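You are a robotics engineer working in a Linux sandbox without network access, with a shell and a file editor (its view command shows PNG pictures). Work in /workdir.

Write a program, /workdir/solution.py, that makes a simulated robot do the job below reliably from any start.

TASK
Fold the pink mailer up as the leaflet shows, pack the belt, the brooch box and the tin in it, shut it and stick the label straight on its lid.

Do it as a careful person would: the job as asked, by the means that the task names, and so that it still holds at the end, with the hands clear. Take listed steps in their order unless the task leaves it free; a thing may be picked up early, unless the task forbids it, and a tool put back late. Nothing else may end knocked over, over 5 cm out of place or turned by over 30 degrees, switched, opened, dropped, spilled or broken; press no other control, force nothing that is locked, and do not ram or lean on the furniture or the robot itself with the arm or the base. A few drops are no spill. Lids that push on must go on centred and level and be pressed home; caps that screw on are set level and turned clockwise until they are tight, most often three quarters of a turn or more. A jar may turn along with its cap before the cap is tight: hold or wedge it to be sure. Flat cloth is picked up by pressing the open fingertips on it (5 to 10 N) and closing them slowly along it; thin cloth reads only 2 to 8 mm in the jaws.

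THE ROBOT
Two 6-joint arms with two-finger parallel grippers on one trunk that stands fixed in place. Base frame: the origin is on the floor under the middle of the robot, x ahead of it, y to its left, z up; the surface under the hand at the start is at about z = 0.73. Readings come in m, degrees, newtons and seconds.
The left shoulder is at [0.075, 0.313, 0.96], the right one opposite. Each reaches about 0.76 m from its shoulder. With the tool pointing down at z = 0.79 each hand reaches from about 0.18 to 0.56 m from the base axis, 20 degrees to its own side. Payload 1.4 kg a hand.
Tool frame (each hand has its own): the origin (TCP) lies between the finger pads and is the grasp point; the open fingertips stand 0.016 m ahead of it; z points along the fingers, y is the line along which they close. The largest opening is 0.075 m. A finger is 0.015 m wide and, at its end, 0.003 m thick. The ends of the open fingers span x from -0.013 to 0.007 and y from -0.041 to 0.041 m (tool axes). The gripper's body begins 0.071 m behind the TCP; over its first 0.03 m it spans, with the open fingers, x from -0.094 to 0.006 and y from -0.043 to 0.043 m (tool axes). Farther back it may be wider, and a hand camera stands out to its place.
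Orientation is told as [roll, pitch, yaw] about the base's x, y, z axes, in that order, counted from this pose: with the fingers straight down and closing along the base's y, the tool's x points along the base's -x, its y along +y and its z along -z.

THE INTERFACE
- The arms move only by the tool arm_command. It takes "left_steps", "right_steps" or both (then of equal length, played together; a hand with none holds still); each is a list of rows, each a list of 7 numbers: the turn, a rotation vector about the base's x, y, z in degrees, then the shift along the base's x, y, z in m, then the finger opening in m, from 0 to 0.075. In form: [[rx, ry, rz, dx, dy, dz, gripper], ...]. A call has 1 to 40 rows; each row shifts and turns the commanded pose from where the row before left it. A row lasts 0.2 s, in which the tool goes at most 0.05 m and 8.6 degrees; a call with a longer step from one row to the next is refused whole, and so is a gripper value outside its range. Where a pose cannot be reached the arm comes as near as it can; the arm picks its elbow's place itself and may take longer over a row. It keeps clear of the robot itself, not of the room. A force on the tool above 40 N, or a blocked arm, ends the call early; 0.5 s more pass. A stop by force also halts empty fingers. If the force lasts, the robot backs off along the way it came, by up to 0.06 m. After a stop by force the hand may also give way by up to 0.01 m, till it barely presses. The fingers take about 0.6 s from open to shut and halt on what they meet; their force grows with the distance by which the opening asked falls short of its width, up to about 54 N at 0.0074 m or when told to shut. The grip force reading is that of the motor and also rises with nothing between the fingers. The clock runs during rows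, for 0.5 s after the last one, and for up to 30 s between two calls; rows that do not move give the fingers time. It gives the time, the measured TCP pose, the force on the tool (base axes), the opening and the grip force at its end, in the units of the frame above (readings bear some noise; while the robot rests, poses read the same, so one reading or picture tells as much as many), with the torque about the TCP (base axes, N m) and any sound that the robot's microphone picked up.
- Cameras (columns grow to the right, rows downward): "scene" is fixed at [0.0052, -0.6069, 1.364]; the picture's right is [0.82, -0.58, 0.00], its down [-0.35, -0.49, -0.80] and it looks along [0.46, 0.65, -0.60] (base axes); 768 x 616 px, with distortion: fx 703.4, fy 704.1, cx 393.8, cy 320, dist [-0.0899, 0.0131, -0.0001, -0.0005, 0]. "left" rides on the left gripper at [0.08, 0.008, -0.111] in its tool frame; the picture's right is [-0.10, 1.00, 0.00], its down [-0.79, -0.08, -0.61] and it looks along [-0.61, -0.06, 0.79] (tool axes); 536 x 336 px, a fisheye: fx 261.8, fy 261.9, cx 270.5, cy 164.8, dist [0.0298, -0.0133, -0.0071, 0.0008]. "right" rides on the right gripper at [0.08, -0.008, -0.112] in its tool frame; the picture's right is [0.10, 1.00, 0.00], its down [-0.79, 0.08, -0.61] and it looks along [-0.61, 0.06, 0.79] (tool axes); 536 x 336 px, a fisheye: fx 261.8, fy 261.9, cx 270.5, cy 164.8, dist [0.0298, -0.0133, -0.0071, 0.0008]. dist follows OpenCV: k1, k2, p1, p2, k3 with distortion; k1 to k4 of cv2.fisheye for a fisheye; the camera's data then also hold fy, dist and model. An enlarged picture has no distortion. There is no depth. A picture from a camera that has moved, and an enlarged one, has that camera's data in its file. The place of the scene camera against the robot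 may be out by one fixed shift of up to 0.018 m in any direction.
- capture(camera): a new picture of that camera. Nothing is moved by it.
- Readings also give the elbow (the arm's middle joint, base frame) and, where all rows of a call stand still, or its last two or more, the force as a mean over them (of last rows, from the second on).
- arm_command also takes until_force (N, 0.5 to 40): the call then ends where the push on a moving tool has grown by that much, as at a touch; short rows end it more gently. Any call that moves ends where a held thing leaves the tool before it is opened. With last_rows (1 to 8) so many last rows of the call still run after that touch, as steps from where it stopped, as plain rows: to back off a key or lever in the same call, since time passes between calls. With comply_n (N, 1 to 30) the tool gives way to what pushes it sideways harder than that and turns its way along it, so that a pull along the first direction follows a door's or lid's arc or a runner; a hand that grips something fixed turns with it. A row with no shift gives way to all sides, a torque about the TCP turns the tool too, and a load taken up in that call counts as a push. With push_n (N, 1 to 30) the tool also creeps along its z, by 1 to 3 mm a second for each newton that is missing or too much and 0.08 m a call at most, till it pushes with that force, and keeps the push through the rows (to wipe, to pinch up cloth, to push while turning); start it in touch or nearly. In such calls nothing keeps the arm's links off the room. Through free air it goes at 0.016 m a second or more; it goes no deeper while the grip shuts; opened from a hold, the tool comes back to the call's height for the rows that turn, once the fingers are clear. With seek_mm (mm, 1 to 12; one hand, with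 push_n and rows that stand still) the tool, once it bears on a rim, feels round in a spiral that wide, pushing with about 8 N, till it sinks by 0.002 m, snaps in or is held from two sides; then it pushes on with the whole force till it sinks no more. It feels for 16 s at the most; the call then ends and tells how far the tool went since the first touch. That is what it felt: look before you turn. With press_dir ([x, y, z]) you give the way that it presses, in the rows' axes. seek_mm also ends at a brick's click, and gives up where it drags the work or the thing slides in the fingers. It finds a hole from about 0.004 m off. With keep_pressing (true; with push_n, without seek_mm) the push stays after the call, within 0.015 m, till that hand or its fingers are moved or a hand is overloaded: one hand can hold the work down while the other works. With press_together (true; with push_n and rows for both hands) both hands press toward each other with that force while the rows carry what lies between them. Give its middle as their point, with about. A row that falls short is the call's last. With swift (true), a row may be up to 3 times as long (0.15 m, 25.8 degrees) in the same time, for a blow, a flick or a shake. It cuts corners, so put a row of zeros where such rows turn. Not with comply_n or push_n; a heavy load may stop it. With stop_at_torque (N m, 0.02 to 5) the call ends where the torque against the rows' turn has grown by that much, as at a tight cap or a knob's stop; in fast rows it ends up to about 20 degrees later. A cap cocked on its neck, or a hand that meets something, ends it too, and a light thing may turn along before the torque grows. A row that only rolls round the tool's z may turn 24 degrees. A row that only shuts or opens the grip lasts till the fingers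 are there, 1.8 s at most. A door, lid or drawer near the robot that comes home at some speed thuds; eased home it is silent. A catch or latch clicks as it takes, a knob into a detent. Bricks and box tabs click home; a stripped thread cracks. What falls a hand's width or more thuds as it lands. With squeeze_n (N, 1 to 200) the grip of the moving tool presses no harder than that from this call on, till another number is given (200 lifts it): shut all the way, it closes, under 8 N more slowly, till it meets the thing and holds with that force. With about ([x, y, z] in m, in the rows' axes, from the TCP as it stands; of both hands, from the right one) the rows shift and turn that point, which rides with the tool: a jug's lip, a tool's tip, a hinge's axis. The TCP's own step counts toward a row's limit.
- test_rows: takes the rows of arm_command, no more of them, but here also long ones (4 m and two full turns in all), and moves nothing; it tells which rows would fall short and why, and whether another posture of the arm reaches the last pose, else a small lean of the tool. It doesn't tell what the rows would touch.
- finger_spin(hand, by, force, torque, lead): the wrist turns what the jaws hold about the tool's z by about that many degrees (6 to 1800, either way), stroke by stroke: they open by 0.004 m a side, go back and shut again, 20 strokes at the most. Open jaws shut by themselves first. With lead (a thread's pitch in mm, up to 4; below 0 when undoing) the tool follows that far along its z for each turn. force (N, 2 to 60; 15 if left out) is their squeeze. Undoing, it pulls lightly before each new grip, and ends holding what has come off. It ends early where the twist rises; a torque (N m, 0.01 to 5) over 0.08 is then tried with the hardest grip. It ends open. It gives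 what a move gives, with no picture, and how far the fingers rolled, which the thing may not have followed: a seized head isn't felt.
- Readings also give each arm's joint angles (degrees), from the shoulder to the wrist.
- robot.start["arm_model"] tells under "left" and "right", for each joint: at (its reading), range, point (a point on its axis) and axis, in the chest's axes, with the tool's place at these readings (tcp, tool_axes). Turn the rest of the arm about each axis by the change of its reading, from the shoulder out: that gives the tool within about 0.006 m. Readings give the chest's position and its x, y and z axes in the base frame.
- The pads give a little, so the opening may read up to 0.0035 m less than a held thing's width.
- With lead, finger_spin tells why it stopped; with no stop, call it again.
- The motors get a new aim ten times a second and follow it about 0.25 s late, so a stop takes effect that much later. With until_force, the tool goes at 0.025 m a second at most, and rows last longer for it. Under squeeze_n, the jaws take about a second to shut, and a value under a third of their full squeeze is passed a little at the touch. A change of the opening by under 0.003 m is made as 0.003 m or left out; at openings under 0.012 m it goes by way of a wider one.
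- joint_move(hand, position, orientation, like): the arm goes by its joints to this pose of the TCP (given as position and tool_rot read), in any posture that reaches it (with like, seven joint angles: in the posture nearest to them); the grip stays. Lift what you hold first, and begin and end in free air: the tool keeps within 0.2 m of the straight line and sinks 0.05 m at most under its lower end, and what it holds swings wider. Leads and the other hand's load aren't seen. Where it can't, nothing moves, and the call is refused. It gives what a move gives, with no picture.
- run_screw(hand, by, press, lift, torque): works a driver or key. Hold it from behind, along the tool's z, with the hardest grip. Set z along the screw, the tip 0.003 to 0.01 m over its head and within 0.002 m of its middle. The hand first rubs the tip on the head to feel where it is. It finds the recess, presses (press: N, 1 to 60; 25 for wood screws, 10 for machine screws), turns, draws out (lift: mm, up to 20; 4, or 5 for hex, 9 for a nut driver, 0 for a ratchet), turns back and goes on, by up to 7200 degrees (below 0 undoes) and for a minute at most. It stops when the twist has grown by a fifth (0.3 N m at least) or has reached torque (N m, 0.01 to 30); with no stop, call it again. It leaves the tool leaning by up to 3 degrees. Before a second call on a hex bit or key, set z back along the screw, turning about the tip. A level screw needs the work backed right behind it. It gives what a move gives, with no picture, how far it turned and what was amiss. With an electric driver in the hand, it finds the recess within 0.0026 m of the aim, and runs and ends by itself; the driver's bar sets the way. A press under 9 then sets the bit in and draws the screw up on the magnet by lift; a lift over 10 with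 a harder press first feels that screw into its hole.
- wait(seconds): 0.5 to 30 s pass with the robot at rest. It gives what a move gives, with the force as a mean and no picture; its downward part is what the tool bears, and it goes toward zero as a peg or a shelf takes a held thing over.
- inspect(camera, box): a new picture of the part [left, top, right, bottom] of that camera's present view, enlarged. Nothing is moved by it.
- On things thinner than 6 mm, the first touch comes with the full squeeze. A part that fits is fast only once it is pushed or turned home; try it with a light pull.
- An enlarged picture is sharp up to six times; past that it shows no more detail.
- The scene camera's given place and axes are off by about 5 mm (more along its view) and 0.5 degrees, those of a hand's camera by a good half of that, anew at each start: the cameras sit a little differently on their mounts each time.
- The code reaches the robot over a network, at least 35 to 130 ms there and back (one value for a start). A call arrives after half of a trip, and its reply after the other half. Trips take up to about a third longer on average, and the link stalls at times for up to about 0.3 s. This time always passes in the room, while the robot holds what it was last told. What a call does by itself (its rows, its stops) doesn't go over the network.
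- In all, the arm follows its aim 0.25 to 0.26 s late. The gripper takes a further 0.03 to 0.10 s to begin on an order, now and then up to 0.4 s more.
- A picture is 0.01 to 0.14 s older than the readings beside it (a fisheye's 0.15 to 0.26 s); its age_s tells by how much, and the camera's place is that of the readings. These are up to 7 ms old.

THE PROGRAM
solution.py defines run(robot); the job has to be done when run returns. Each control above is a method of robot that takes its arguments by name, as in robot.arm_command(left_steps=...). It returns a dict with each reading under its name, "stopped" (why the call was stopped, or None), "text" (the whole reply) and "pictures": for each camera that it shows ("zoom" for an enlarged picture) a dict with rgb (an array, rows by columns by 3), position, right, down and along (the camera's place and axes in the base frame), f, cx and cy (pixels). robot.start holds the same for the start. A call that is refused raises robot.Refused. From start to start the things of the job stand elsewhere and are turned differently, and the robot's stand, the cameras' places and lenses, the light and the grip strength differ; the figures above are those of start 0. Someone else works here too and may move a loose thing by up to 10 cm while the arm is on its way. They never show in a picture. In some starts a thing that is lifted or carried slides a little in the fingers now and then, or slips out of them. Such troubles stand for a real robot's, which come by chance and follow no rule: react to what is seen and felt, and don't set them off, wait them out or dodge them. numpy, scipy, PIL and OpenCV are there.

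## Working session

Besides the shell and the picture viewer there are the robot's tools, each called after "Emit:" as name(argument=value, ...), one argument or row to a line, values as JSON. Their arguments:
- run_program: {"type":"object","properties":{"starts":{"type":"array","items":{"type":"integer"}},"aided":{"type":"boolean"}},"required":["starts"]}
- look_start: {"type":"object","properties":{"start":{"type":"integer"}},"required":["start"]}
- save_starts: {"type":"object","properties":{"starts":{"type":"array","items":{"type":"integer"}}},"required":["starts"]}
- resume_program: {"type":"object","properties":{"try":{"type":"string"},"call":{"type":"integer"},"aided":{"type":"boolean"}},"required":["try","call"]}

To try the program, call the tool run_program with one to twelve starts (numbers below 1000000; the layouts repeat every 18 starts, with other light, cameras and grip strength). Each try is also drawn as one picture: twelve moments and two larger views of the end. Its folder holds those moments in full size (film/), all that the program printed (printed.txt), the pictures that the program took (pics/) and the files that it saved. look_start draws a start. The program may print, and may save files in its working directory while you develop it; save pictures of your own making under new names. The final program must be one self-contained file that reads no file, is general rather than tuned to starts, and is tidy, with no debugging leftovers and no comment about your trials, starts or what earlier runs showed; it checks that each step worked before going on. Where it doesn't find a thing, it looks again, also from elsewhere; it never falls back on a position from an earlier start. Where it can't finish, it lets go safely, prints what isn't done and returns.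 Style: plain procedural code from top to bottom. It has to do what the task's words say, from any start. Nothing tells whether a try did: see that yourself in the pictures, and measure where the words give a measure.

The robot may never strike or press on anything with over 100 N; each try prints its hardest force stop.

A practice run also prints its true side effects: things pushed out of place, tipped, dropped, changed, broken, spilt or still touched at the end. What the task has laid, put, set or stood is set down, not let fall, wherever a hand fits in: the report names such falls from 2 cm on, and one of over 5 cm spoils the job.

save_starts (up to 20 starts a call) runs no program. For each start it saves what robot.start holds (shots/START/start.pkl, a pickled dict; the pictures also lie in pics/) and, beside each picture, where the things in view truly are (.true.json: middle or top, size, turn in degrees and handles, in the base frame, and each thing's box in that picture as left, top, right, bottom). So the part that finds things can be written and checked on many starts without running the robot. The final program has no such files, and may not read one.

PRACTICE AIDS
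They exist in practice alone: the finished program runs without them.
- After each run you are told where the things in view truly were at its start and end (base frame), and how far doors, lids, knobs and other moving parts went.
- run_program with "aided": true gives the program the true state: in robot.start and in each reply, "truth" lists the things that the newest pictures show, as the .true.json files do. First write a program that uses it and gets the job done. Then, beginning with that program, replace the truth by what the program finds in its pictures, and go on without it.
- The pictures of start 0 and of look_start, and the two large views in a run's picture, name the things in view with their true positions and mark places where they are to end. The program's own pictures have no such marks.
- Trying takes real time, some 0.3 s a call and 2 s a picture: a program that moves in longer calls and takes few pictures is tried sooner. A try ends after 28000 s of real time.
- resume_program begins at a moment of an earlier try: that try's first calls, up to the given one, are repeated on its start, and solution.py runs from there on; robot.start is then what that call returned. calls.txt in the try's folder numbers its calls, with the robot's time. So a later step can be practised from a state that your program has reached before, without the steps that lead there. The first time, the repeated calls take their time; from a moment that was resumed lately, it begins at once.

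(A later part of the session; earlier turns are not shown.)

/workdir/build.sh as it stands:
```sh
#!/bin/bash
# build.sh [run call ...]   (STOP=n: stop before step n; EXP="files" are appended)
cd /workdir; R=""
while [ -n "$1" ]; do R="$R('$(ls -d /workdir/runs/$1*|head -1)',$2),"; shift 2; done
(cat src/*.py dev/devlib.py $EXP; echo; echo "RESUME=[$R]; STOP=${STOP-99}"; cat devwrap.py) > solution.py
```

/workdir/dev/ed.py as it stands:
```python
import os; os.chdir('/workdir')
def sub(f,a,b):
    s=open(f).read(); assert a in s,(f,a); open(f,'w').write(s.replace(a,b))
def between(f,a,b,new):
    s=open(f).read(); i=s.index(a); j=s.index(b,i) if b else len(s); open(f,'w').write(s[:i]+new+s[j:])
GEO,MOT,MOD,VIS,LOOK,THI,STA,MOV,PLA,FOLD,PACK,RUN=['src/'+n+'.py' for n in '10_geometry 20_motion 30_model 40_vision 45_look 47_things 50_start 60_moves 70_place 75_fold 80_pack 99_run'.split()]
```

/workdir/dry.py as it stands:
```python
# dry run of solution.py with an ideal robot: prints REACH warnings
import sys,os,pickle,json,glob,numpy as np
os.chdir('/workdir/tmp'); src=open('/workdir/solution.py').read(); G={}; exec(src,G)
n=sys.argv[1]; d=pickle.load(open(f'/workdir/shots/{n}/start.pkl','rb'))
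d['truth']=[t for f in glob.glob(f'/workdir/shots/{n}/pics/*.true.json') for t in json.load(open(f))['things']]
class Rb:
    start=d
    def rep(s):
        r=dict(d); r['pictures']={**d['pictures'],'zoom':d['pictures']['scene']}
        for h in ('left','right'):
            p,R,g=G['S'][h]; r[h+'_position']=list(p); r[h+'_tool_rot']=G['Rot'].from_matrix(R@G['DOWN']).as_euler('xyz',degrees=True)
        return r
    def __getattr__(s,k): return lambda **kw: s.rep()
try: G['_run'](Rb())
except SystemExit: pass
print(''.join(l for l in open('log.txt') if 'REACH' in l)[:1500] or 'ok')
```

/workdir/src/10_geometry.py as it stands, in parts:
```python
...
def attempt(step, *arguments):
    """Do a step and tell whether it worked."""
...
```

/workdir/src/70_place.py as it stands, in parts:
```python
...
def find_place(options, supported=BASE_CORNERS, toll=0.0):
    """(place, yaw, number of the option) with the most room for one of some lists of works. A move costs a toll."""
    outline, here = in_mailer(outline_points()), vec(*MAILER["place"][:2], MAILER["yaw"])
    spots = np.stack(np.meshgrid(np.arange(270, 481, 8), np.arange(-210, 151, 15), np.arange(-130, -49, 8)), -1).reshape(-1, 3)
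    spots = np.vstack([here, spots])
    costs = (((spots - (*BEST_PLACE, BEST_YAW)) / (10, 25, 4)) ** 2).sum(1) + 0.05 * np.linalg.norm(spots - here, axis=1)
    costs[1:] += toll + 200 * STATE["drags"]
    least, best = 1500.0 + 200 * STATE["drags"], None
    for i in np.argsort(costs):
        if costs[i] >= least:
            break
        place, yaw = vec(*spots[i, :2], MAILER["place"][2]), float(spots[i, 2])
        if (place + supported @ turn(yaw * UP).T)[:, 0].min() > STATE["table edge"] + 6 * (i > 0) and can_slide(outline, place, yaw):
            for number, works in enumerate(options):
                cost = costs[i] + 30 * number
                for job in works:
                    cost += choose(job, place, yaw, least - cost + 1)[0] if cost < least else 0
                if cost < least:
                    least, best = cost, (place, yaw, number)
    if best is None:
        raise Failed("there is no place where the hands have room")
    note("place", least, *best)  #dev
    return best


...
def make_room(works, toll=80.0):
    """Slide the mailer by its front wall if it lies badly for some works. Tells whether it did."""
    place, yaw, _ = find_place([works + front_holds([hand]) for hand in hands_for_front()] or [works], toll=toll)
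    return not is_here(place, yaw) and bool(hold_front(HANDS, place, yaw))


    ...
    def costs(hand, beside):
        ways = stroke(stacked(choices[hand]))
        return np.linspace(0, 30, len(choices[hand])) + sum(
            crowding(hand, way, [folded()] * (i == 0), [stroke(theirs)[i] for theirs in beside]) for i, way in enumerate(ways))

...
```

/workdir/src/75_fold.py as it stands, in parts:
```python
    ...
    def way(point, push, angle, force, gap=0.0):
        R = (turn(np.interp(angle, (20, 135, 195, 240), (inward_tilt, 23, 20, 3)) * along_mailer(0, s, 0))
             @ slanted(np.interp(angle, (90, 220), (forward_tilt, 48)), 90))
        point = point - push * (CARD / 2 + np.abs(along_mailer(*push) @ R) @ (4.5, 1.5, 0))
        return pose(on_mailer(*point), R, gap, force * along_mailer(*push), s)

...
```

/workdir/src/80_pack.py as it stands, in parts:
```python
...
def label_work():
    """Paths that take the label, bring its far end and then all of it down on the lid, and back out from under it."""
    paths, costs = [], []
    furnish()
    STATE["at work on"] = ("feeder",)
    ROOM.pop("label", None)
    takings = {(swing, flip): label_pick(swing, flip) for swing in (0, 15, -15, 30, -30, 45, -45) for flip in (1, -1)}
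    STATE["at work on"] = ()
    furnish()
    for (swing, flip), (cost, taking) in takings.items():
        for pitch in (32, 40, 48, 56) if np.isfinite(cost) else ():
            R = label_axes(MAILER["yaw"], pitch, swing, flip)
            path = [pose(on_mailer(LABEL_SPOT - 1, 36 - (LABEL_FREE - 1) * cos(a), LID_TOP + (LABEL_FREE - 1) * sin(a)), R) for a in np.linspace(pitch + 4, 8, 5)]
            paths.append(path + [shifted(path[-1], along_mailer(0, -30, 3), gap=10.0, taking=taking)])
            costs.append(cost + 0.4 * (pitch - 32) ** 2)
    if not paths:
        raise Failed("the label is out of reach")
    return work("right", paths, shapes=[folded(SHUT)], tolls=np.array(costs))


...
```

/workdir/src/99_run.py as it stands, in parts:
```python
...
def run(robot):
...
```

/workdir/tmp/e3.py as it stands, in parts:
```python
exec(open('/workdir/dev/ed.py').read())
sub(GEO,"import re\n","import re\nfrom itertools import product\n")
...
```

```bash
cd /workdir; cat > tmp/e4.py <<'E'
exec(open('/workdir/dev/ed.py').read())
sub(PLA,'''    """(place, yaw, number of the option) with the most room for one of some lists of works. A move costs a toll."""''',
'''    """(place, yaw, number of the option) with the most room for one of some lists of works. A move costs a toll.

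    If no such place can be reached in one move, it is the best place on the way.
    """''')
sub(PLA,'''            for number, works in enumerate(options):
                cost = costs[i] + 30 * number''','''            if best is None and np.abs(spots[i] - here).max() > 15:
                best = (place, yaw, 0)
            for number, works in enumerate(options):
                cost = costs[i] + 30 * number''')
sub(PACK,"tolls=np.array(costs))","tolls=np.array(costs) - min(costs))")
E
python3 tmp/e4.py; ./build.sh; export OMP_NUM_THREADS=1 OPENBLAS_NUM_THREADS=1; (timeout 500 python3 dev/dry.py 2 > tmp/d1.txt 2>&1 & timeout 500 python3 dev/dry.py 12,4 > tmp/d2.txt 2>&1; wait); cat tmp/d1.txt tmp/d2.txt | cut -c1-260
```

```text
layout 2 (272, 52, -105)
   do_front_wall place 426 [310. 135. 730.] -130 1 place 272 [310. 135. 730.] -130 1 rL26 place 246 [310. 135. 730.] -130 1 rL55 hR1 (10s)
   do_back_wall place 1700 [278.  45. 730.] -106 0 place 511 [294.  60. 730.] -66 0 place 89 [294.  60. 730.] -66 0 rR0 rL0 hR307 hR66 (15s)
   do_right_ears place 648 [358.  60. 730.] -98 0 rR0 place 44 [358.  60. 730.] -98 0 rL0 pR187 pR654 (12s)
   do_left_ears place 617 [358.  60. 730.] -90 0 rR0 pL108 pL110 (11s)
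   do_left_side place 16 [358.  60. 730.] -90 0 rL0 rR24 (1s)
   do_right_side place 636 [366. 105. 730.] -90 0 rR49 place 696 [374.  15. 730.] -74 0 (15s)
   do_packing place 22 [374.  15. 730.] -74 0 rLinf rL237 place 22 [374.  15. 730.] -74 0 rL8 place 22 [374.  15. 730.] -74 0 rLinf rL122 place 22 [374.  15. 730.] -74 0 rL38 place 22 [374.  15. 730.] -74 0 rL0 (12s)
   do_left_flaps place 22 [374.  15. 730.] -74 0 rR0 pL0 pL65 (9s)
   do_right_wing place 22 [374.  15. 730.] -74 0 rL0 pR81 (4s)
   do_lid place 74 [374.  15. 730.] -74 0 rR0 (0s)
   do_label place 71 [374.  15. 730.] -74 0 rR52 hL0 (2s)
layout 12 (312, -157, -88)
   do_front_wall place 179 [342. -75. 730.] -74 0 place 25 [342. -75. 730.] -74 0 rR0 place 25 [342. -75. 730.] -74 0 rR0 hL1 (8s)
   do_back_wall place 36 [342. -75. 730.] -74 0 rR0 rL11 hR300 hR0 (5s)
   do_right_ears place 207 [358. -75. 730.] -90 0 rL0 pR163 pR130 (11s)
   do_left_ears place 119 [358. -75. 730.] -90 0 rR0 pL163 pL121 (9s)
   do_left_side place 114 [358. -75. 730.] -90 0 rL2 rR45 (1s)
   do_right_side place 6 [358. -75. 730.] -90 0 rR49 place 658 [366. -30. 730.] -82 0 (50s)
   do_packing place 5 [366. -30. 730.] -82 0 rL0 place 5 [366. -30. 730.] -82 0 rL7 place 5 [366. -30. 730.] -82 0 rL0 (4s)
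   do_left_flaps place 5 [366. -30. 730.] -82 0 rR0 pL0 pL58 (9s)
   do_right_wing place 5 [366. -30. 730.] -82 0 rL3 pR40 (5s)
   do_lid place 436 [366. -30. 730.] -82 0 rR0 (61s)
   do_label place 436 [366. -30. 730.] -82 0 rR431 hL5 (2s)
layout 4 (344, -44, -98)
   do_front_wall place 169 [350. -30. 730.] -82 0 place 18 [350. -30. 730.] -82 0 rR0 place 18 [350. -30. 730.] -82 0 rR13 hL1 (11s)
   do_back_wall place 113 [350. -30. 730.] -82 0 rR0 rL108 hR305 hR103 (9s)
   do_right_ears place 106 [350. -30. 730.] -82 0 rL0 pR168 pR166 (11s)
   do_left_ears place 219 [374.  15. 730.] -90 0 rR0 pL148 pL122 (12s)
   do_left_side place 16 [374.  15. 730.] -90 0 rL0 (0s)
   do_right_side place 3 [374.  15. 730.] -90 0 rR49 place 251 [366.  15. 730.] -74 0 (7s)
   do_packing place 18 [366.  15. 730.] -74 0 rL0 place 18 [366.  15. 730.] -74 0 rL7 place 18 [366.  15. 730.] -74 0 rL0 (4s)
   do_left_flaps place 22 [366.  15. 730.] -74 0 rR0 pL0 pL65 (9s)
   do_right_wing place 22 [366.  15. 730.] -74 0 rL0 pR40 (4s)
   do_lid place 30 [366.  15. 730.] -74 0 rR4 (0s)
   do_label place 26 [366.  15. 730.] -74 0 rR8 hL0 (2s)
```

```bash
cd /workdir; awk '{print $4}' runs/077_start33/calls.txt | sort | uniq -c | sort -rn | head; grep "=====" runs/077_start33/log.txt; python3 - <<'E'
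exec(open('/workdir/dev/ed.py').read())
E
sed -n 1,89p src/50_start.py
```

```text
    758 test_rows
    758 arm_command
    165 capture
     56 inspect
     11 wait
      4 joint_move
0 ===== 0 get_ready t=0 real=0
165 ===== 1 do_front_wall t=198 real=170
307 ===== 2 do_back_wall t=356 real=341
525 ===== 3 do_right_ears t=665 real=691
674 ===== 4 do_left_ears t=823 real=844
821 ===== 5 do_left_side t=990 real=999
923 ===== 6 do_right_side t=1129 real=1109
1023 ===== 7 do_packing t=1265 real=1228
1208 ===== 8 do_left_flaps t=1495 real=1380
1454 ===== 9 do_right_wing t=1789 real=1645
1561 ===== 10 do_lid t=1913 real=1739
1617 ===== 11 do_label t=1978 real=1784
1752 ===== 12  t=2119 real=3062


# ---------------------------------------------------------------- first look and calibration

def leaning(hand, point, tilt, roll=0.0, swing=0.0):
    """Tool axes that point down and, by the tilt, away from the shoulder."""
    out = turn(swing * UP) @ unit((point - SHOULDER[hand]) * (1, 1, 0))
    z = sin(tilt) * out - cos(tilt) * UP
    return turn(roll * z) @ axes(z, -out)


def find_blank():
    """Look from above, from several places if need be, until the blank's outline fits a picture."""
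    for x, y in ((290, 110), (360, 170), (250, 40), (330, 260)):
        for hand in HANDS[::-1]:
            point = vec(x, -y * SIDE[hand], 930)
            travel(hand, pose(point, leaning(hand, point, 8, 0, -15 * SIDE[hand]), 75), rest=2)
            view = take(hand)
            _, MAILER["place"], MAILER["yaw"] = search_blank(view)
            if study(view, 4.5):
                adjust_arms([view])
                return view
            travel(hand, home(hand))
    raise Failed("the flat mailer was not found")


def calibration_poses(hand, view):
    """Varied poses from which the hand's camera sees much of the blank."""
    chance = np.random.default_rng(1)
    edges = cut_edges(MAILER, view["eye"])[0]
    ways = []
    for roll in np.tile([-75, -40, 0, 40, 75], 150):
        point = on_mailer(*chance.uniform((-150, -120, 115), (150, 80, 150)))
        way = pose(point, leaning(hand, point, chance.uniform(0, 40), roll, chance.uniform(-50, 50)), 75)
        pixels = project(view, edges, point + way["R"] @ view["mounted"][0], way["R"] @ view["mounted"][1])
        shown = ((np.abs(pixels - (view["cx"], 105)) < (230, 95)).all(1)).mean()
        if (shown > 0.55 and sum(r == roll for r, _ in ways) < 2 and inverse(hand, point, way["R"])[1] > 12
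                and clearance(hand, way) > 45):
            ways.append((roll, way))
    return [way for _, way in sorted(ways, key=lambda item: inverse(hand, item[1]["p"], item[1]["R"])[0][5])]


def touch_blank(hand):
    """Joint readings with the fingertips resting on the card, which tell their height."""
    touches = []
    for x, y in ((110, 0), (20, 120), (20, -85)):
        point = on_mailer(SIDE[hand] * x, y, CARD)
        tilts = [t for t in range(0, 50, 8) if inverse(hand, point + 30 * UP, leaning(hand, point, t))[1] > 12]
        ways = [pose(point, leaning(hand, point, tilt, roll)) for tilt in tilts for roll in (0, 50, -50)]
        ways = [way for way in ways if room_gaps(hand, way, []).min() > 25]
        if ways:
            press_on(hand, shifted(ways[0], overhang(ways[0]["R"]) * UP), 4)
            touches.append((hand, read_joints(hand), ARM[hand]["load"]))
            release(hand)
    travel(hand, home(hand))
    return touches


def calibrate():
    """The blank, whose outline is known, serves to measure where the hands truly are."""
    for hand in HANDS:
        aim = ARM[hand]["aim"]
        move({hand: pose(aim["p"] + UP * max(0, 940 - aim["p"][2]), aim["R"], aim["gap"])})
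        jump(hand, home(hand))
    views = [find_blank()]
    for hand in (views[0]["camera"], other(views[0]["camera"])):
        good = 0
        for way in calibration_poses(hand, views[0]):
            travel(hand, way, rest=2)
            view = take(hand)
            if study(view, 3 if good > 2 else 7.5):
                views.append(view)
                good += 1
                if good == 3:
                    adjust_arms(views)
        travel(hand, home(hand))
        note("calibration views", hand, good)  #dev
        if good < 4:
            raise Failed(f"the {hand} hand's camera does not make out the mailer")
    adjust_arms(views)
    touches = []
    for hand in HANDS:
        jump(hand, home(hand))
        touches += touch_blank(hand)
    adjust_arms(views, touches)
    STATE["table edge"] = outline_points()[:, 0].min() - 8
    note("calibrated", MAILER["place"], MAILER["yaw"], [(ARM[h]["offset"], ARM[h]["mount"]) for h in HANDS])  #dev
    note("touch misses", [round(forward(h, q + joint_error(h, q, l))[0][2] - 733 - overhang(forward(h, q)[1]), 1) for h, q, l in touches])  #dev
    return views
```

```bash
cd /workdir; ./build.sh; cp -r src old/src_083
```

```text
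(no output)
```

Emit:
run_program(
  starts=[40,41,42,43,44,45,46,47,48,50,56,57],
  aided=true,
)

```text
start 40: the program ran to its end; ended at 2046 s after 1812 calls; force stops 0; side effects: none; picture: runs/083_start40/film.png
truly, at the start (base frame, m): pink mailer middle [0.344, -0.044, 0.731], turned -98.0 degrees; belt middle [0.441, 0.3, 0.744], turned -43.0 degrees; pink mailer inside top [0.348, -0.044, 0.733], turned -98.0 degrees; brooch box middle [0.495, 0.359, 0.744], turned -39.0 degrees; tin middle [0.55, 0.417, 0.744], turned -43.0 degrees; label middle [0.395, -0.343, 0.805], turned -86.0 degrees; pink mailer front wall middle [0.261, -0.033, 0.731], turned to 0.0 degrees (shut 90.0, open 0.0); pink mailer left front ear middle [0.277, 0.075, 0.731], turned to -0.0 degrees (shut 90.0, open 0.0); pink mailer right front ear middle [0.247, -0.14, 0.731], turned to -0.0 degrees (shut 90.0, open 0.0); pink mailer left outer wall middle [0.36, 0.074, 0.731], turned to -0.0 degrees (shut 90.0, open 0.0); pink mailer right outer wall middle [0.328, -0.162, 0.731], turned to -0.0 degrees (shut 90.0, open 0.0); pink mailer back wall middle [0.428, -0.055, 0.731], turned to -0.0 degrees (shut 90.0, open 0.0); pink mailer left wall top middle [0.365, 0.108, 0.731], turned to 0.0 degrees (shut 90.0, open 0.0); pink mailer right wall top middle [0.324, -0.195, 0.731], turned to 0.0 degrees (shut 90.0, open 0.0); pink mailer left inner wall middle [0.369, 0.141, 0.731], turned to 0.0 degrees (shut 90.0, open 0.0); pink mailer left back ear middle [0.441, 0.053, 0.731], turned to 0.0 degrees (shut 90.0, open 0.0)
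truly, at the end (base frame, m): pink mailer middle [0.394, 0.007, 0.731], turned -79.0 degrees; belt middle [0.41, 0.064, 0.741], turned -53.0 degrees; pink mailer inside top [0.398, 0.007, 0.733], turned -79.0 degrees; tin middle [0.377, 0.01, 0.741], turned -50.0 degrees; label middle [0.395, -0.343, 0.805], turned -86.0 degrees; label feeder middle [0.44, -0.34, 0.767], turned -86.0 degrees; order tray middle [0.495, 0.359, 0.736], turned -43.0 degrees; pink mailer left wall top middle [0.378, 0.09, 0.793], turned to 81.3 degrees (shut 90.0, open 0.0); pink mailer left lid wing middle [0.377, 0.082, 0.805], turned to 89.3 degrees (shut 90.0, open 0.0); pink mailer left outer wall middle [0.378, 0.093, 0.762], turned to 89.6 degrees (shut 90.0, open 0.0); pink mailer left inner wall middle [0.379, 0.086, 0.764], turned to 98.0 degrees (shut 90.0, open 0.0); pink mailer right lid wing middle [0.406, -0.069, 0.805], turned to 91.6 degrees (shut 90.0, open 0.0); pink mailer right wall top middle [0.411, -0.077, 0.793], turned to 87.9 degrees (shut 90.0, open 0.0); pink mailer right outer wall middle [0.411, -0.08, 0.762], turned to 89.6 degrees (shut 90.0, open 0.0); pink mailer tuck flap middle [0.339, -0.004, 0.842], turned to 62.0 degrees (shut 90.0, open 0.0); pink mailer lid middle [0.405, 0.008, 0.823], turned to 52.9 degrees (shut 90.0, open 0.0)
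truly, parts that move: pink mailer front wall turns from 90 (shut) to 0 (open) degrees: 0 at the start, 0 to 138.2 on the way, 90.9 at the end; pink mailer left front ear turns from 90 (shut) to 0 (open) degrees: -0 at the start, -6.8 to 158.6 on the way, 89.5 at the end; pink mailer right front ear turns from 90 (shut) to 0 (open) degrees: -0 at the start, -6.8 to 160.9 on the way, 89.5 at the end; pink mailer left outer wall turns from 90 (shut) to 0 (open) degrees: -0 at the start, -0 to 90.3 on the way, 89.6 at the end; pink mailer right outer wall turns from 90 (shut) to 0 (open) degrees: -0 at the start, -0 to 89.9 on the way, 89.6 at the end; pink mailer back wall turns from 90 (shut) to 0 (open) degrees: -0 at the start, -0.1 to 142.6 on the way, 91.2 at the end; pink mailer left wall top turns from 90 (shut) to 0 (open) degrees: 0 at the start, -0.4 to 82.6 on the way, 81.3 at the end; pink mailer right wall top turns from 90 (shut) to 0 (open) degrees: 0 at the start, -0.1 to 98.3 on the way, 87.9 at the end
FAILED do_lid Failed('it did not work in several tries')

start 41: the program ran to its end; ended at 2037 s after 1732 calls; force stops 1, the hardest at 40 N; side effects: none; picture: runs/083_start41/film.png
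truly, at the start (base frame, m): pink mailer middle [0.41, -0.113, 0.731], turned -86.0 degrees; belt middle [0.373, 0.278, 0.744], turned -96.0 degrees; pink mailer inside top [0.414, -0.113, 0.733], turned -86.0 degrees; brooch box middle [0.452, 0.27, 0.744], turned -92.0 degrees; tin middle [0.532, 0.262, 0.744], turned -96.0 degrees; label middle [0.438, -0.447, 0.805], turned -64.0 degrees; pink mailer front wall middle [0.326, -0.119, 0.731], turned to 0.0 degrees (shut 90.0, open 0.0); pink mailer right front ear middle [0.335, -0.227, 0.731], turned to -0.0 degrees (shut 90.0, open 0.0); pink mailer right outer wall middle [0.418, -0.232, 0.731], turned to -0.0 degrees (shut 90.0, open 0.0); pink mailer right wall top middle [0.421, -0.266, 0.731], turned to 0.0 degrees (shut 90.0, open 0.0); pink mailer back wall middle [0.495, -0.107, 0.731], turned to -0.0 degrees (shut 90.0, open 0.0); pink mailer right back ear middle [0.5, -0.216, 0.731], turned to 0.0 degrees (shut 90.0, open 0.0); pink mailer left front ear middle [0.32, -0.011, 0.731], turned to -0.0 degrees (shut 90.0, open 0.0); pink mailer right inner wall middle [0.423, -0.299, 0.731], turned to 0.0 degrees (shut 90.0, open 0.0); pink mailer left outer wall middle [0.402, 0.005, 0.731], turned to -0.0 degrees (shut 90.0, open 0.0); pink mailer left wall top middle [0.4, 0.039, 0.731], turned to 0.0 degrees (shut 90.0, open 0.0)
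truly, at the end (base frame, m): label middle [0.363, -0.005, 0.792], turned -76.0 degrees; label feeder middle [0.479, -0.427, 0.767], turned -64.0 degrees; order tray middle [0.452, 0.27, 0.736], turned -96.0 degrees; pink mailer left wall top middle [0.335, 0.104, 0.793], turned to 86.7 degrees (shut 90.0, open 0.0); pink mailer left outer wall middle [0.334, 0.108, 0.762], turned to 89.6 degrees (shut 90.0, open 0.0); pink mailer left inner wall middle [0.336, 0.101, 0.763], turned to 92.6 degrees (shut 90.0, open 0.0); pink mailer left lid wing middle [0.338, 0.097, 0.768], turned to 89.0 degrees (shut 90.0, open 0.0); pink mailer right front ear middle [0.35, -0.068, 0.761], turned to 89.5 degrees (shut 90.0, open 0.0); pink mailer right wall top middle [0.379, -0.06, 0.793], turned to 87.5 degrees (shut 90.0, open 0.0); pink mailer right outer wall middle [0.38, -0.063, 0.762], turned to 89.5 degrees (shut 90.0, open 0.0); pink mailer right inner wall middle [0.378, -0.057, 0.763], turned to 91.8 degrees (shut 90.0, open 0.0); pink mailer right lid wing middle [0.378, -0.051, 0.768], turned to 91.5 degrees (shut 90.0, open 0.0); pink mailer lid middle [0.358, 0.022, 0.79], turned to 91.4 degrees (shut 90.0, open 0.0); pink mailer front wall middle [0.305, 0.008, 0.762], turned to 89.3 degrees (shut 90.0, open 0.0); pink mailer tuck flap middle [0.308, 0.009, 0.761], turned to 88.2 degrees (shut 90.0, open 0.0); pink mailer back wall middle [0.409, 0.036, 0.762], turned to 91.1 degrees (shut 90.0, open 0.0)
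truly, parts that move: pink mailer front wall turns from 90 (shut) to 0 (open) degrees: 0 at the start, 0 to 141.4 on the way, 89.3 at the end; pink mailer right front ear turns from 90 (shut) to 0 (open) degrees: -0 at the start, -13.6 to 160.6 on the way, 89.5 at the end; pink mailer right outer wall turns from 90 (shut) to 0 (open) degrees: -0 at the start, -0.3 to 90.4 on the way, 89.5 at the end; pink mailer right wall top turns from 90 (shut) to 0 (open) degrees: 0 at the start, -0.5 to 98 on the way, 87.5 at the end; pink mailer back wall turns from 90 (shut) to 0 (open) degrees: -0 at the start, -0 to 140.8 on the way, 91.1 at the end; pink mailer right back ear turns from 90 (shut) to 0 (open) degrees: 0 at the start, -9.6 to 156.6 on the way, 89.5 at the end; pink mailer left front ear turns from 90 (shut) to 0 (open) degrees: -0 at the start, -13.6 to 157.4 on the way, 89.5 at the end; pink mailer right inner wall turns from 90 (shut) to 0 (open) degrees: 0 at the start, 0 to 109.3 on the way, 91.8 at the end

start 42: the program ran to its end; ended at 2081 s after 1867 calls; force stops 1, the hardest at 40 N; side effects: none; picture: runs/083_start42/film.png
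truly, at the start (base frame, m): pink mailer middle [0.333, -0.042, 0.731], turned -52.0 degrees; belt middle [0.44, 0.28, 0.744], turned -64.0 degrees; pink mailer inside top [0.336, -0.04, 0.733], turned -52.0 degrees; brooch box middle [0.512, 0.315, 0.744], turned -60.0 degrees; tin middle [0.584, 0.35, 0.744], turned -64.0 degrees; label middle [0.377, -0.314, 0.805], turned -119.0 degrees; pink mailer front wall middle [0.266, -0.094, 0.731], turned to 0.0 degrees (shut 90.0, open 0.0); pink mailer left front ear middle [0.201, -0.007, 0.731], turned to -0.0 degrees (shut 90.0, open 0.0); pink mailer left outer wall middle [0.26, 0.052, 0.731], turned to -0.0 degrees (shut 90.0, open 0.0); pink mailer right front ear middle [0.334, -0.179, 0.731], turned to -0.0 degrees (shut 90.0, open 0.0); pink mailer left wall top middle [0.239, 0.079, 0.731], turned to 0.0 degrees (shut 90.0, open 0.0); pink mailer back wall middle [0.4, 0.01, 0.731], turned to -0.0 degrees (shut 90.0, open 0.0); pink mailer right outer wall middle [0.406, -0.136, 0.731], turned to -0.0 degrees (shut 90.0, open 0.0); pink mailer left back ear middle [0.332, 0.095, 0.731], turned to 0.0 degrees (shut 90.0, open 0.0); pink mailer left inner wall middle [0.219, 0.105, 0.731], turned to 0.0 degrees (shut 90.0, open 0.0); pink mailer right wall top middle [0.426, -0.163, 0.731], turned to 0.0 degrees (shut 90.0, open 0.0)
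truly, at the end (base frame, m): label middle [0.352, -0.021, 0.792], turned -90.0 degrees; label feeder middle [0.416, -0.336, 0.767], turned -119.0 degrees; pink mailer left wall top middle [0.352, 0.09, 0.793], turned to 89.3 degrees (shut 90.0, open 0.0); pink mailer right wall top middle [0.353, -0.081, 0.793], turned to 86.7 degrees (shut 90.0, open 0.0); order tray middle [0.512, 0.315, 0.736], turned -64.0 degrees; pink mailer left outer wall middle [0.352, 0.093, 0.762], turned to 89.5 degrees (shut 90.0, open 0.0); pink mailer right outer wall middle [0.353, -0.084, 0.762], turned to 89.6 degrees (shut 90.0, open 0.0); pink mailer left inner wall middle [0.352, 0.086, 0.763], turned to 90.1 degrees (shut 90.0, open 0.0); pink mailer left lid wing middle [0.353, 0.082, 0.768], turned to 89.0 degrees (shut 90.0, open 0.0); pink mailer right inner wall middle [0.353, -0.077, 0.763], turned to 92.6 degrees (shut 90.0, open 0.0); pink mailer right lid wing middle [0.354, -0.072, 0.768], turned to 91.0 degrees (shut 90.0, open 0.0); yellow t-shirt middle [0.535, -0.525, 0.736], its own corners (two of the hem, then the upper outer ends) [[0.369, -0.649, 0.732], [0.701, -0.649, 0.732], [0.604, -0.546, 0.735], [0.466, -0.541, 0.735]], the middle of its top edge [0.535, -0.625, 0.736], 51% lying open; pink mailer lid middle [0.353, 0.004, 0.79], turned to 91.4 degrees (shut 90.0, open 0.0); pink mailer front wall middle [0.298, 0.004, 0.762], turned to 89.3 degrees (shut 90.0, open 0.0); pink mailer tuck flap middle [0.301, 0.004, 0.761], turned to 88.1 degrees (shut 90.0, open 0.0)
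truly, parts that move: pink mailer front wall turns from 90 (shut) to 0 (open) degrees: 0 at the start, 0 to 143.2 on the way, 89.3 at the end; pink mailer left front ear turns from 90 (shut) to 0 (open) degrees: -0 at the start, -18.8 to 162.2 on the way, 89.5 at the end; pink mailer left outer wall turns from 90 (shut) to 0 (open) degrees: -0 at the start, -0.2 to 90.3 on the way, 89.5 at the end; pink mailer right front ear turns from 90 (shut) to 0 (open) degrees: -0 at the start, -18.8 to 160.5 on the way, 89.5 at the end; pink mailer left wall top turns from 90 (shut) to 0 (open) degrees: 0 at the start, 0 to 95.9 on the way, 89.3 at the end; pink mailer back wall turns from 90 (shut) to 0 (open) degrees: -0 at the start, -0 to 91.3 on the way, 91.1 at the end; pink mailer right outer wall turns from 90 (shut) to 0 (open) degrees: -0 at the start, -0.7 to 90.4 on the way, 89.6 at the end; pink mailer left back ear turns from 90 (shut) to 0 (open) degrees: 0 at the start, -1.4 to 154.2 on the way, 89.5 at the end
Trouble: the arms cannot make a move: right hand would fall short: row 1, 2 (row 1: the arm would meet the other arm; short by 0.006 m and 1.0 degrees; no clear posture reaches the last pose from here)

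start 43: the program ran to its end; ended at 1950 s after 1727 calls; force stops 0; side effects: none; picture: runs/083_start43/film.png
truly, at the start (base frame, m): pink mailer middle [0.461, -0.117, 0.731], turned -95.0 degrees; belt middle [0.618, 0.167, 0.744], turned -1.0 degrees; pink mailer inside top [0.465, -0.118, 0.733], turned -95.0 degrees; brooch box middle [0.619, 0.247, 0.744], turned 3.0 degrees; tin middle [0.62, 0.327, 0.744], turned -1.0 degrees; label middle [0.489, -0.442, 0.805], turned -93.0 degrees; pink mailer front wall middle [0.377, -0.11, 0.731], turned to 0.0 degrees (shut 90.0, open 0.0); pink mailer right front ear middle [0.369, -0.219, 0.731], turned to -0.0 degrees (shut 90.0, open 0.0); pink mailer left front ear middle [0.388, -0.002, 0.731], turned to -0.0 degrees (shut 90.0, open 0.0); pink mailer right outer wall middle [0.451, -0.236, 0.731], turned to -0.0 degrees (shut 90.0, open 0.0); pink mailer right wall top middle [0.448, -0.27, 0.731], turned to 0.0 degrees (shut 90.0, open 0.0); pink mailer right inner wall middle [0.445, -0.303, 0.731], turned to 0.0 degrees (shut 90.0, open 0.0); pink mailer left outer wall middle [0.471, 0.001, 0.731], turned to -0.0 degrees (shut 90.0, open 0.0); pink mailer back wall middle [0.546, -0.125, 0.731], turned to -0.0 degrees (shut 90.0, open 0.0); pink mailer right back ear middle [0.535, -0.233, 0.731], turned to 0.0 degrees (shut 90.0, open 0.0); pink mailer left wall top middle [0.474, 0.035, 0.731], turned to 0.0 degrees (shut 90.0, open 0.0)
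truly, at the end (base frame, m): label middle [0.398, -0.035, 0.792], turned -90.0 degrees; label feeder middle [0.534, -0.445, 0.767], turned -93.0 degrees; pink mailer right wall top middle [0.402, -0.096, 0.793], turned to 88.1 degrees (shut 90.0, open 0.0); pink mailer right front ear middle [0.372, -0.096, 0.761], turned to 89.5 degrees (shut 90.0, open 0.0); pink mailer right outer wall middle [0.402, -0.099, 0.762], turned to 89.5 degrees (shut 90.0, open 0.0); pink mailer left wall top middle [0.402, 0.075, 0.793], turned to 87.2 degrees (shut 90.0, open 0.0); pink mailer right inner wall middle [0.402, -0.092, 0.763], turned to 91.2 degrees (shut 90.0, open 0.0); pink mailer right lid wing middle [0.403, -0.088, 0.768], turned to 89.0 degrees (shut 90.0, open 0.0); pink mailer left outer wall middle [0.402, 0.078, 0.762], turned to 89.5 degrees (shut 90.0, open 0.0); pink mailer left inner wall middle [0.402, 0.071, 0.763], turned to 92.1 degrees (shut 90.0, open 0.0); pink mailer left lid wing middle [0.403, 0.067, 0.768], turned to 89.0 degrees (shut 90.0, open 0.0); pink mailer front wall middle [0.348, -0.011, 0.762], turned to 89.2 degrees (shut 90.0, open 0.0); pink mailer tuck flap middle [0.351, -0.011, 0.761], turned to 88.3 degrees (shut 90.0, open 0.0); pink mailer lid middle [0.402, -0.01, 0.79], turned to 91.3 degrees (shut 90.0, open 0.0)
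truly, parts that move: pink mailer front wall turns from 90 (shut) to 0 (open) degrees: 0 at the start, 0 to 137.4 on the way, 89.2 at the end; pink mailer right front ear turns from 90 (shut) to 0 (open) degrees: -0 at the start, -5.2 to 160.8 on the way, 89.5 at the end; pink mailer left front ear turns from 90 (shut) to 0 (open) degrees: -0 at the start, -5.2 to 161.1 on the way, 89.5 at the end; pink mailer right outer wall turns from 90 (shut) to 0 (open) degrees: -0 at the start, -0 to 90.4 on the way, 89.5 at the end; pink mailer right wall top turns from 90 (shut) to 0 (open) degrees: 0 at the start, -0.1 to 98.4 on the way, 88.1 at the end; pink mailer right inner wall turns from 90 (shut) to 0 (open) degrees: 0 at the start, 0 to 107.5 on the way, 91.2 at the end; pink mailer left outer wall turns from 90 (shut) to 0 (open) degrees: -0 at the start, -0.6 to 90.5 on the way, 89.5 at the end; pink mailer back wall turns from 90 (shut) to 0 (open) degrees: -0 at the start, -0.1 to 141.7 on the way, 91.2 at the end

start 44: the program ran to its end; ended at 2236 s after 1832 calls; force stops 0; side effects: none; picture: runs/083_start44/film.png
truly, at the start (base frame, m): pink mailer middle [0.501, -0.044, 0.731], turned -52.0 degrees; belt middle [0.577, 0.314, 0.744], turned 40.0 degrees; pink mailer inside top [0.504, -0.042, 0.733], turned -52.0 degrees; brooch box middle [0.525, 0.375, 0.744], turned 44.0 degrees; tin middle [0.473, 0.436, 0.744], turned 40.0 degrees; label middle [0.479, -0.348, 0.805], turned -80.0 degrees; pink mailer left inner wall middle [0.388, 0.103, 0.731], turned to 0.0 degrees (shut 90.0, open 0.0); pink mailer left front ear middle [0.369, -0.009, 0.731], turned to -0.0 degrees (shut 90.0, open 0.0); pink mailer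 front wall middle [0.434, -0.096, 0.731], turned to 0.0 degrees (shut 90.0, open 0.0); pink mailer left wall top middle [0.408, 0.077, 0.731], turned to 0.0 degrees (shut 90.0, open 0.0); pink mailer left outer wall middle [0.429, 0.05, 0.731], turned to -0.0 degrees (shut 90.0, open 0.0); pink mailer left back ear middle [0.501, 0.092, 0.731], turned to 0.0 degrees (shut 90.0, open 0.0); pink mailer right front ear middle [0.501, -0.181, 0.731], turned to -0.0 degrees (shut 90.0, open 0.0); pink mailer left lid wing middle [0.574, 0.137, 0.731], turned to 0.0 degrees (shut 90.0, open 0.0); pink mailer right outer wall middle [0.574, -0.139, 0.731], turned to -0.0 degrees (shut 90.0, open 0.0); order tray middle [0.525, 0.375, 0.736], turned 40.0 degrees
truly, at the end (base frame, m): label middle [0.395, -0.042, 0.792], turned -91.0 degrees; label feeder middle [0.523, -0.34, 0.767], turned -80.0 degrees; pink mailer right wall top middle [0.394, -0.102, 0.793], turned to 87.4 degrees (shut 90.0, open 0.0); pink mailer right outer wall middle [0.394, -0.105, 0.762], turned to 89.5 degrees (shut 90.0, open 0.0); pink mailer right inner wall middle [0.394, -0.098, 0.763], turned to 91.9 degrees (shut 90.0, open 0.0); order tray middle [0.525, 0.375, 0.736], turned 40.0 degrees; pink mailer left wall top middle [0.395, 0.068, 0.793], turned to 85.9 degrees (shut 90.0, open 0.0); pink mailer left outer wall middle [0.395, 0.072, 0.762], turned to 89.6 degrees (shut 90.0, open 0.0); pink mailer left inner wall middle [0.395, 0.065, 0.763], turned to 93.4 degrees (shut 90.0, open 0.0); pink mailer left lid wing middle [0.396, 0.06, 0.768], turned to 91.3 degrees (shut 90.0, open 0.0); pink mailer front wall middle [0.34, -0.017, 0.762], turned to 89.3 degrees (shut 90.0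, open 0.0); pink mailer lid middle [0.395, -0.017, 0.79], turned to 91.4 degrees (shut 90.0, open 0.0)
truly, parts that move: pink mailer left inner wall turns from 90 (shut) to 0 (open) degrees: 0 at the start, 0 to 108.9 on the way, 93.4 at the end; pink mailer left front ear turns from 90 (shut) to 0 (open) degrees: -0 at the start, -9.6 to 155.6 on the way, 89.5 at the end; pink mailer front wall turns from 90 (shut) to 0 (open) degrees: 0 at the start, 0 to 139.5 on the way, 89.3 at the end; pink mailer left wall top turns from 90 (shut) to 0 (open) degrees: 0 at the start, -0.2 to 91.2 on the way, 85.9 at the end; pink mailer left outer wall turns from 90 (shut) to 0 (open) degrees: -0 at the start, -0.4 to 90.4 on the way, 89.6 at the end; pink mailer left back ear turns from 90 (shut) to 0 (open) degrees: 0 at the start, -9.1 to 157.6 on the way, 89.5 at the end; pink mailer right front ear turns from 90 (shut) to 0 (open) degrees: -0 at the start, -9.6 to 161 on the way, 89.5 at the end; pink mailer left lid wing turns from 90 (shut) to 0 (open) degrees: 0 at the start, -2.5 to 162.3 on the way, 91.3 at the end

start 45: the program ran to its end; ended at 1436 s after 1196 calls; force stops 0; side effects: none; picture: runs/083_start45/film.png
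truly, at the start (base frame, m): pink mailer middle [0.297, -0.024, 0.731], turned -96.0 degrees; belt middle [0.456, 0.426, 0.744], turned 131.0 degrees; pink mailer inside top [0.301, -0.025, 0.733], turned -96.0 degrees; brooch box middle [0.396, 0.373, 0.744], turned 135.0 degrees; tin middle [0.336, 0.32, 0.744], turned 131.0 degrees; label middle [0.39, -0.288, 0.805], turned -75.0 degrees; pink mailer front wall middle [0.213, -0.015, 0.731], turned to 0.0 degrees (shut 90.0, open 0.0); pink mailer right outer wall middle [0.284, -0.143, 0.731], turned to -0.0 degrees (shut 90.0, open 0.0); pink mailer right front ear middle [0.202, -0.123, 0.731], turned to -0.0 degrees (shut 90.0, open 0.0); order tray middle [0.396, 0.373, 0.736], turned 131.0 degrees; pink mailer back wall middle [0.381, -0.034, 0.731], turned to -0.0 degrees (shut 90.0, open 0.0); pink mailer right wall top middle [0.28, -0.176, 0.731], turned to 0.0 degrees (shut 90.0, open 0.0); pink mailer left inner wall middle [0.317, 0.161, 0.731], turned to 0.0 degrees (shut 90.0, open 0.0); pink mailer right back ear middle [0.368, -0.141, 0.731], turned to 0.0 degrees (shut 90.0, open 0.0); pink mailer right inner wall middle [0.277, -0.209, 0.731], turned to 0.0 degrees (shut 90.0, open 0.0); pink mailer left front ear middle [0.226, 0.093, 0.731], turned to -0.0 degrees (shut 90.0, open 0.0)
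truly, at the end (base frame, m): pink mailer middle [0.391, -0.002, 0.731], turned -75.0 degrees; belt middle [0.405, 0.049, 0.741], turned 142.0 degrees; pink mailer inside top [0.395, -0.001, 0.733], turned -75.0 degrees; brooch box middle [0.43, -0.037, 0.741], turned 107.0 degrees; tin middle [0.373, -0.003, 0.741], turned 131.0 degrees; label middle [0.39, -0.288, 0.805], turned -75.0 degrees; pink mailer front wall middle [0.338, -0.016, 0.762], turned to 89.4 degrees (shut 90.0, open 0.0); pink mailer lid middle [0.444, 0.012, 0.845], turned to 0.4 degrees (shut 90.0, open 0.0); pink mailer right wall top middle [0.413, -0.085, 0.793], turned to 88.2 degrees (shut 90.0, open 0.0); pink mailer left wall top middle [0.369, 0.08, 0.793], turned to 88.0 degrees (shut 90.0, open 0.0); pink mailer tuck flap middle [0.444, 0.012, 0.924], turned to 0.8 degrees (shut 90.0, open 0.0); pink mailer right front ear middle [0.383, -0.092, 0.761], turned to 89.5 degrees (shut 90.0, open 0.0); pink mailer right inner wall middle [0.412, -0.081, 0.763], turned to 91.1 degrees (shut 90.0, open 0.0); pink mailer left front ear middle [0.34, 0.072, 0.761], turned to 89.5 degrees (shut 90.0, open 0.0); pink mailer left inner wall middle [0.37, 0.076, 0.763], turned to 91.3 degrees (shut 90.0, open 0.0); pink mailer back wall middle [0.443, 0.011, 0.762], turned to 89.4 degrees (shut 90.0, open 0.0)
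truly, parts that move: pink mailer front wall turns from 90 (shut) to 0 (open) degrees: 0 at the start, 0 to 139.2 on the way, 89.4 at the end; pink mailer right outer wall turns from 90 (shut) to 0 (open) degrees: -0 at the start, -0.1 to 90.4 on the way, 89.5 at the end; pink mailer right front ear turns from 90 (shut) to 0 (open) degrees: -0 at the start, -8.9 to 160.6 on the way, 89.5 at the end; pink mailer back wall turns from 90 (shut) to 0 (open) degrees: -0 at the start, -0.1 to 142 on the way, 89.4 at the end; pink mailer right wall top turns from 90 (shut) to 0 (open) degrees: 0 at the start, -0.2 to 98.3 on the way, 88.2 at the end; pink mailer left inner wall turns from 90 (shut) to 0 (open) degrees: 0 at the start, 0 to 104.8 on the way, 91.3 at the end; pink mailer right back ear turns from 90 (shut) to 0 (open) degrees: 0 at the start, -11.6 to 156.4 on the way, 89.5 at the end; pink mailer right inner wall turns from 90 (shut) to 0 (open) degrees: 0 at the start, 0 to 103.8 on the way, 91.1 at the end
FAILED do_packing Failed('the arms cannot make a move: left hand would fall short: row 12 (row 12: joint 4 at its end (1 is at the shoulder); short by 0.012 m and 2.0 degrees; another posture of the arm reaches the last pose)')

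start 46: the program ran to its end; ended at 2286 s after 2079 calls; force stops 0; side effects: none; picture: runs/083_start46/film.png
truly, at the start (base frame, m): pink mailer middle [0.33, -0.008, 0.731], turned -109.0 degrees; belt middle [0.605, 0.311, 0.744], turned 79.0 degrees; pink mailer inside top [0.334, -0.009, 0.733], turned -109.0 degrees; brooch box middle [0.526, 0.326, 0.744], turned 83.0 degrees; tin middle [0.448, 0.341, 0.744], turned 79.0 degrees; label middle [0.421, -0.247, 0.805], turned -110.0 degrees; pink mailer right outer wall middle [0.29, -0.12, 0.731], turned to -0.0 degrees (shut 90.0, open 0.0); pink mailer right back ear middle [0.372, -0.138, 0.731], turned to 0.0 degrees (shut 90.0, open 0.0); pink mailer right wall top middle [0.279, -0.152, 0.731], turned to 0.0 degrees (shut 90.0, open 0.0); pink mailer back wall middle [0.41, -0.036, 0.731], turned to -0.0 degrees (shut 90.0, open 0.0); pink mailer right front ear middle [0.215, -0.083, 0.731], turned to -0.0 degrees (shut 90.0, open 0.0); pink mailer front wall middle [0.25, 0.02, 0.731], turned to 0.0 degrees (shut 90.0, open 0.0); pink mailer right inner wall middle [0.268, -0.183, 0.731], turned to 0.0 degrees (shut 90.0, open 0.0); pink mailer right lid wing middle [0.455, -0.157, 0.731], turned to 0.0 degrees (shut 90.0, open 0.0); pink mailer lid middle [0.488, -0.063, 0.731], turned to -0.0 degrees (shut 90.0, open 0.0); pink mailer left outer wall middle [0.369, 0.105, 0.731], turned to -0.0 degrees (shut 90.0, open 0.0)
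truly, at the end (base frame, m): pink mailer middle [0.399, 0.042, 0.731], turned -79.0 degrees; belt middle [0.605, 0.311, 0.744], turned 79.0 degrees; pink mailer inside top [0.402, 0.042, 0.733], turned -79.0 degrees; brooch box middle [0.526, 0.326, 0.744], turned 83.0 degrees; tin middle [0.448, 0.341, 0.744], turned 79.0 degrees; label middle [0.421, -0.247, 0.805], turned -110.0 degrees; pink mailer left inner wall middle [0.371, 0.183, 0.778], turned to 53.2 degrees (shut 90.0, open 0.0); pink mailer left wall top middle [0.37, 0.189, 0.747], turned to 41.1 degrees (shut 90.0, open 0.0); pink mailer left lid wing middle [0.452, 0.153, 0.844], turned to -0.9 degrees (shut 90.0, open 0.0); label feeder middle [0.464, -0.262, 0.767], turned -110.0 degrees; pink mailer left outer wall middle [0.376, 0.158, 0.738], turned to 12.0 degrees (shut 90.0, open 0.0); pink mailer left front ear middle [0.347, 0.122, 0.764], turned to 81.6 degrees (shut 90.0, open 0.0); pink mailer left back ear middle [0.417, 0.133, 0.764], turned to 86.8 degrees (shut 90.0, open 0.0); order tray middle [0.526, 0.326, 0.736], turned 79.0 degrees; pink mailer right inner wall middle [0.434, -0.141, 0.733], turned to 1.0 degrees (shut 90.0, open 0.0); pink mailer tuck flap middle [0.486, 0.058, 0.921], turned to -0.5 degrees (shut 90.0, open 0.0)
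truly, parts that move: pink mailer right outer wall turns from 90 (shut) to 0 (open) degrees: -0 at the start, -0 to 11.8 on the way, 0.5 at the end; pink mailer right back ear turns from 90 (shut) to 0 (open) degrees: 0 at the start, -11.1 to 153.5 on the way, 86.8 at the end; pink mailer right wall top turns from 90 (shut) to 0 (open) degrees: 0 at the start, -0.5 to 5.1 on the way, 0.9 at the end; pink mailer back wall turns from 90 (shut) to 0 (open) degrees: -0 at the start, -0 to 141.5 on the way, 81.2 at the end; pink mailer right front ear turns from 90 (shut) to 0 (open) degrees: -0 at the start, -8.2 to 160.3 on the way, 82.3 at the end; pink mailer front wall turns from 90 (shut) to 0 (open) degrees: 0 at the start, 0 to 138.9 on the way, 81.5 at the end; pink mailer right inner wall turns from 90 (shut) to 0 (open) degrees: 0 at the start, 0 to 1.2 on the way, 1 at the end; pink mailer right lid wing turns from 90 (shut) to 0 (open) degrees: 0 at the start, -1.2 to 1.2 on the way, -0.9 at the end
Trouble: the left side's tabs did not click
Trouble: a flap does not give way to the left hand
Trouble: the left side's tabs did not click
Trouble: the left side's tabs did not click
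Trouble: the left side's tabs did not click
FAILED do_left_side Failed('it did not work in several tries')

start 47: the program ran to its end; ended at 2051 s after 1732 calls; force stops 0; side effects: none; picture: runs/083_start47/film.png
truly, at the start (base frame, m): pink mailer middle [0.459, -0.152, 0.731], turned -127.0 degrees; belt middle [0.475, 0.192, 0.744], turned -64.0 degrees; pink mailer inside top [0.462, -0.154, 0.733], turned -127.0 degrees; brooch box middle [0.547, 0.226, 0.744], turned -60.0 degrees; tin middle [0.619, 0.261, 0.744], turned -64.0 degrees; label middle [0.475, -0.451, 0.805], turned -90.0 degrees; pink mailer right front ear middle [0.328, -0.189, 0.731], turned to -0.0 degrees (shut 90.0, open 0.0); pink mailer right outer wall middle [0.388, -0.247, 0.731], turned to -0.0 degrees (shut 90.0, open 0.0); pink mailer right wall top middle [0.368, -0.274, 0.731], turned to 0.0 degrees (shut 90.0, open 0.0); pink mailer front wall middle [0.392, -0.102, 0.731], turned to 0.0 degrees (shut 90.0, open 0.0); pink mailer right inner wall middle [0.348, -0.301, 0.731], turned to 0.0 degrees (shut 90.0, open 0.0); pink mailer right back ear middle [0.461, -0.289, 0.731], turned to 0.0 degrees (shut 90.0, open 0.0); pink mailer back wall middle [0.527, -0.203, 0.731], turned to -0.0 degrees (shut 90.0, open 0.0); pink mailer left front ear middle [0.458, -0.015, 0.731], turned to -0.0 degrees (shut 90.0, open 0.0); pink mailer right lid wing middle [0.534, -0.332, 0.731], turned to 0.0 degrees (shut 90.0, open 0.0); pink mailer left outer wall middle [0.53, -0.057, 0.731], turned to -0.0 degrees (shut 90.0, open 0.0)
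truly, at the end (base frame, m): pink mailer middle [0.397, -0.027, 0.731], turned -94.0 degrees; belt middle [0.426, 0.023, 0.741], turned -71.0 degrees; tin middle [0.374, -0.018, 0.741], turned -69.0 degrees; label middle [0.475, -0.451, 0.805], turned -90.0 degrees; label feeder middle [0.52, -0.452, 0.767], turned -90.0 degrees; pink mailer right wall top middle [0.391, -0.112, 0.793], turned to 87.6 degrees (shut 90.0, open 0.0); pink mailer right lid wing middle [0.388, -0.102, 0.805], turned to 94.3 degrees (shut 90.0, open 0.0); pink mailer right outer wall middle [0.39, -0.115, 0.762], turned to 89.6 degrees (shut 90.0, open 0.0); pink mailer right inner wall middle [0.391, -0.108, 0.763], turned to 91.7 degrees (shut 90.0, open 0.0); pink mailer tuck flap middle [0.341, -0.023, 0.842], turned to 62.5 degrees (shut 90.0, open 0.0); pink mailer left wall top middle [0.403, 0.058, 0.793], turned to 85.8 degrees (shut 90.0, open 0.0); pink mailer left lid wing middle [0.399, 0.05, 0.805], turned to 89.8 degrees (shut 90.0, open 0.0); order tray middle [0.547, 0.226, 0.736], turned -64.0 degrees; pink mailer left outer wall middle [0.403, 0.061, 0.762], turned to 89.6 degrees (shut 90.0, open 0.0); pink mailer lid middle [0.407, -0.028, 0.823], turned to 52.9 degrees (shut 90.0, open 0.0); pink mailer left inner wall middle [0.402, 0.054, 0.763], turned to 93.5 degrees (shut 90.0, open 0.0)
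truly, parts that move: pink mailer right front ear turns from 90 (shut) to 0 (open) degrees: -0 at the start, -9.4 to 160.8 on the way, 89.5 at the end; pink mailer right outer wall turns from 90 (shut) to 0 (open) degrees: -0 at the start, -0.1 to 90.4 on the way, 89.6 at the end; pink mailer right wall top turns from 90 (shut) to 0 (open) degrees: 0 at the start, -0.4 to 98 on the way, 87.6 at the end; pink mailer front wall turns from 90 (shut) to 0 (open) degrees: 0 at the start, 0 to 139.4 on the way, 90.9 at the end; pink mailer right inner wall turns from 90 (shut) to 0 (open) degrees: 0 at the start, 0 to 107.6 on the way, 91.7 at the end; pink mailer right back ear turns from 90 (shut) to 0 (open) degrees: 0 at the start, -8.6 to 154.2 on the way, 89.5 at the end; pink mailer back wall turns from 90 (shut) to 0 (open) degrees: -0 at the start, -0 to 140.4 on the way, 91.2 at the end; pink mailer left front ear turns from 90 (shut) to 0 (open) degrees: -0 at the start, -9.4 to 161.5 on the way, 89.5 at the end
Trouble: the arms cannot make a move: right hand would fall short: row 21, 22 (row 21: the arm would meet the other arm; short by 0.016 m and 0.0 degrees; no clear posture reaches the last pose from here; it does with the tool turned by [8.0, -12.0, 5.0] degrees about the base axes)
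FAILED do_lid Failed('it did not work in several tries')

start 48: the program ran to its end; ended at 2012 s after 1760 calls; force stops 1, the hardest at 40 N; side effects: none; picture: runs/083_start48/film.png
truly, at the start (base frame, m): pink mailer middle [0.312, -0.157, 0.731], turned -88.0 degrees; belt middle [0.277, 0.217, 0.744], turned -90.0 degrees; pink mailer inside top [0.316, -0.157, 0.733], turned -88.0 degrees; brooch box middle [0.357, 0.217, 0.744], turned -86.0 degrees; tin middle [0.437, 0.218, 0.744], turned -90.0 degrees; label middle [0.313, -0.47, 0.805], turned -100.0 degrees; pink mailer right outer wall middle [0.317, -0.276, 0.731], turned to -0.0 degrees (shut 90.0, open 0.0); pink mailer back wall middle [0.396, -0.153, 0.731], turned to -0.0 degrees (shut 90.0, open 0.0); pink mailer right back ear middle [0.4, -0.262, 0.731], turned to 0.0 degrees (shut 90.0, open 0.0); pink mailer right wall top middle [0.318, -0.31, 0.731], turned to 0.0 degrees (shut 90.0, open 0.0); pink mailer front wall middle [0.228, -0.161, 0.731], turned to 0.0 degrees (shut 90.0, open 0.0); pink mailer right front ear middle [0.233, -0.269, 0.731], turned to -0.0 degrees (shut 90.0, open 0.0); pink mailer right inner wall middle [0.32, -0.343, 0.731], turned to 0.0 degrees (shut 90.0, open 0.0); pink mailer lid middle [0.479, -0.15, 0.731], turned to -0.0 degrees (shut 90.0, open 0.0); pink mailer right lid wing middle [0.484, -0.249, 0.731], turned to 0.0 degrees (shut 90.0, open 0.0); pink mailer left back ear middle [0.39, -0.045, 0.731], turned to 0.0 degrees (shut 90.0, open 0.0)
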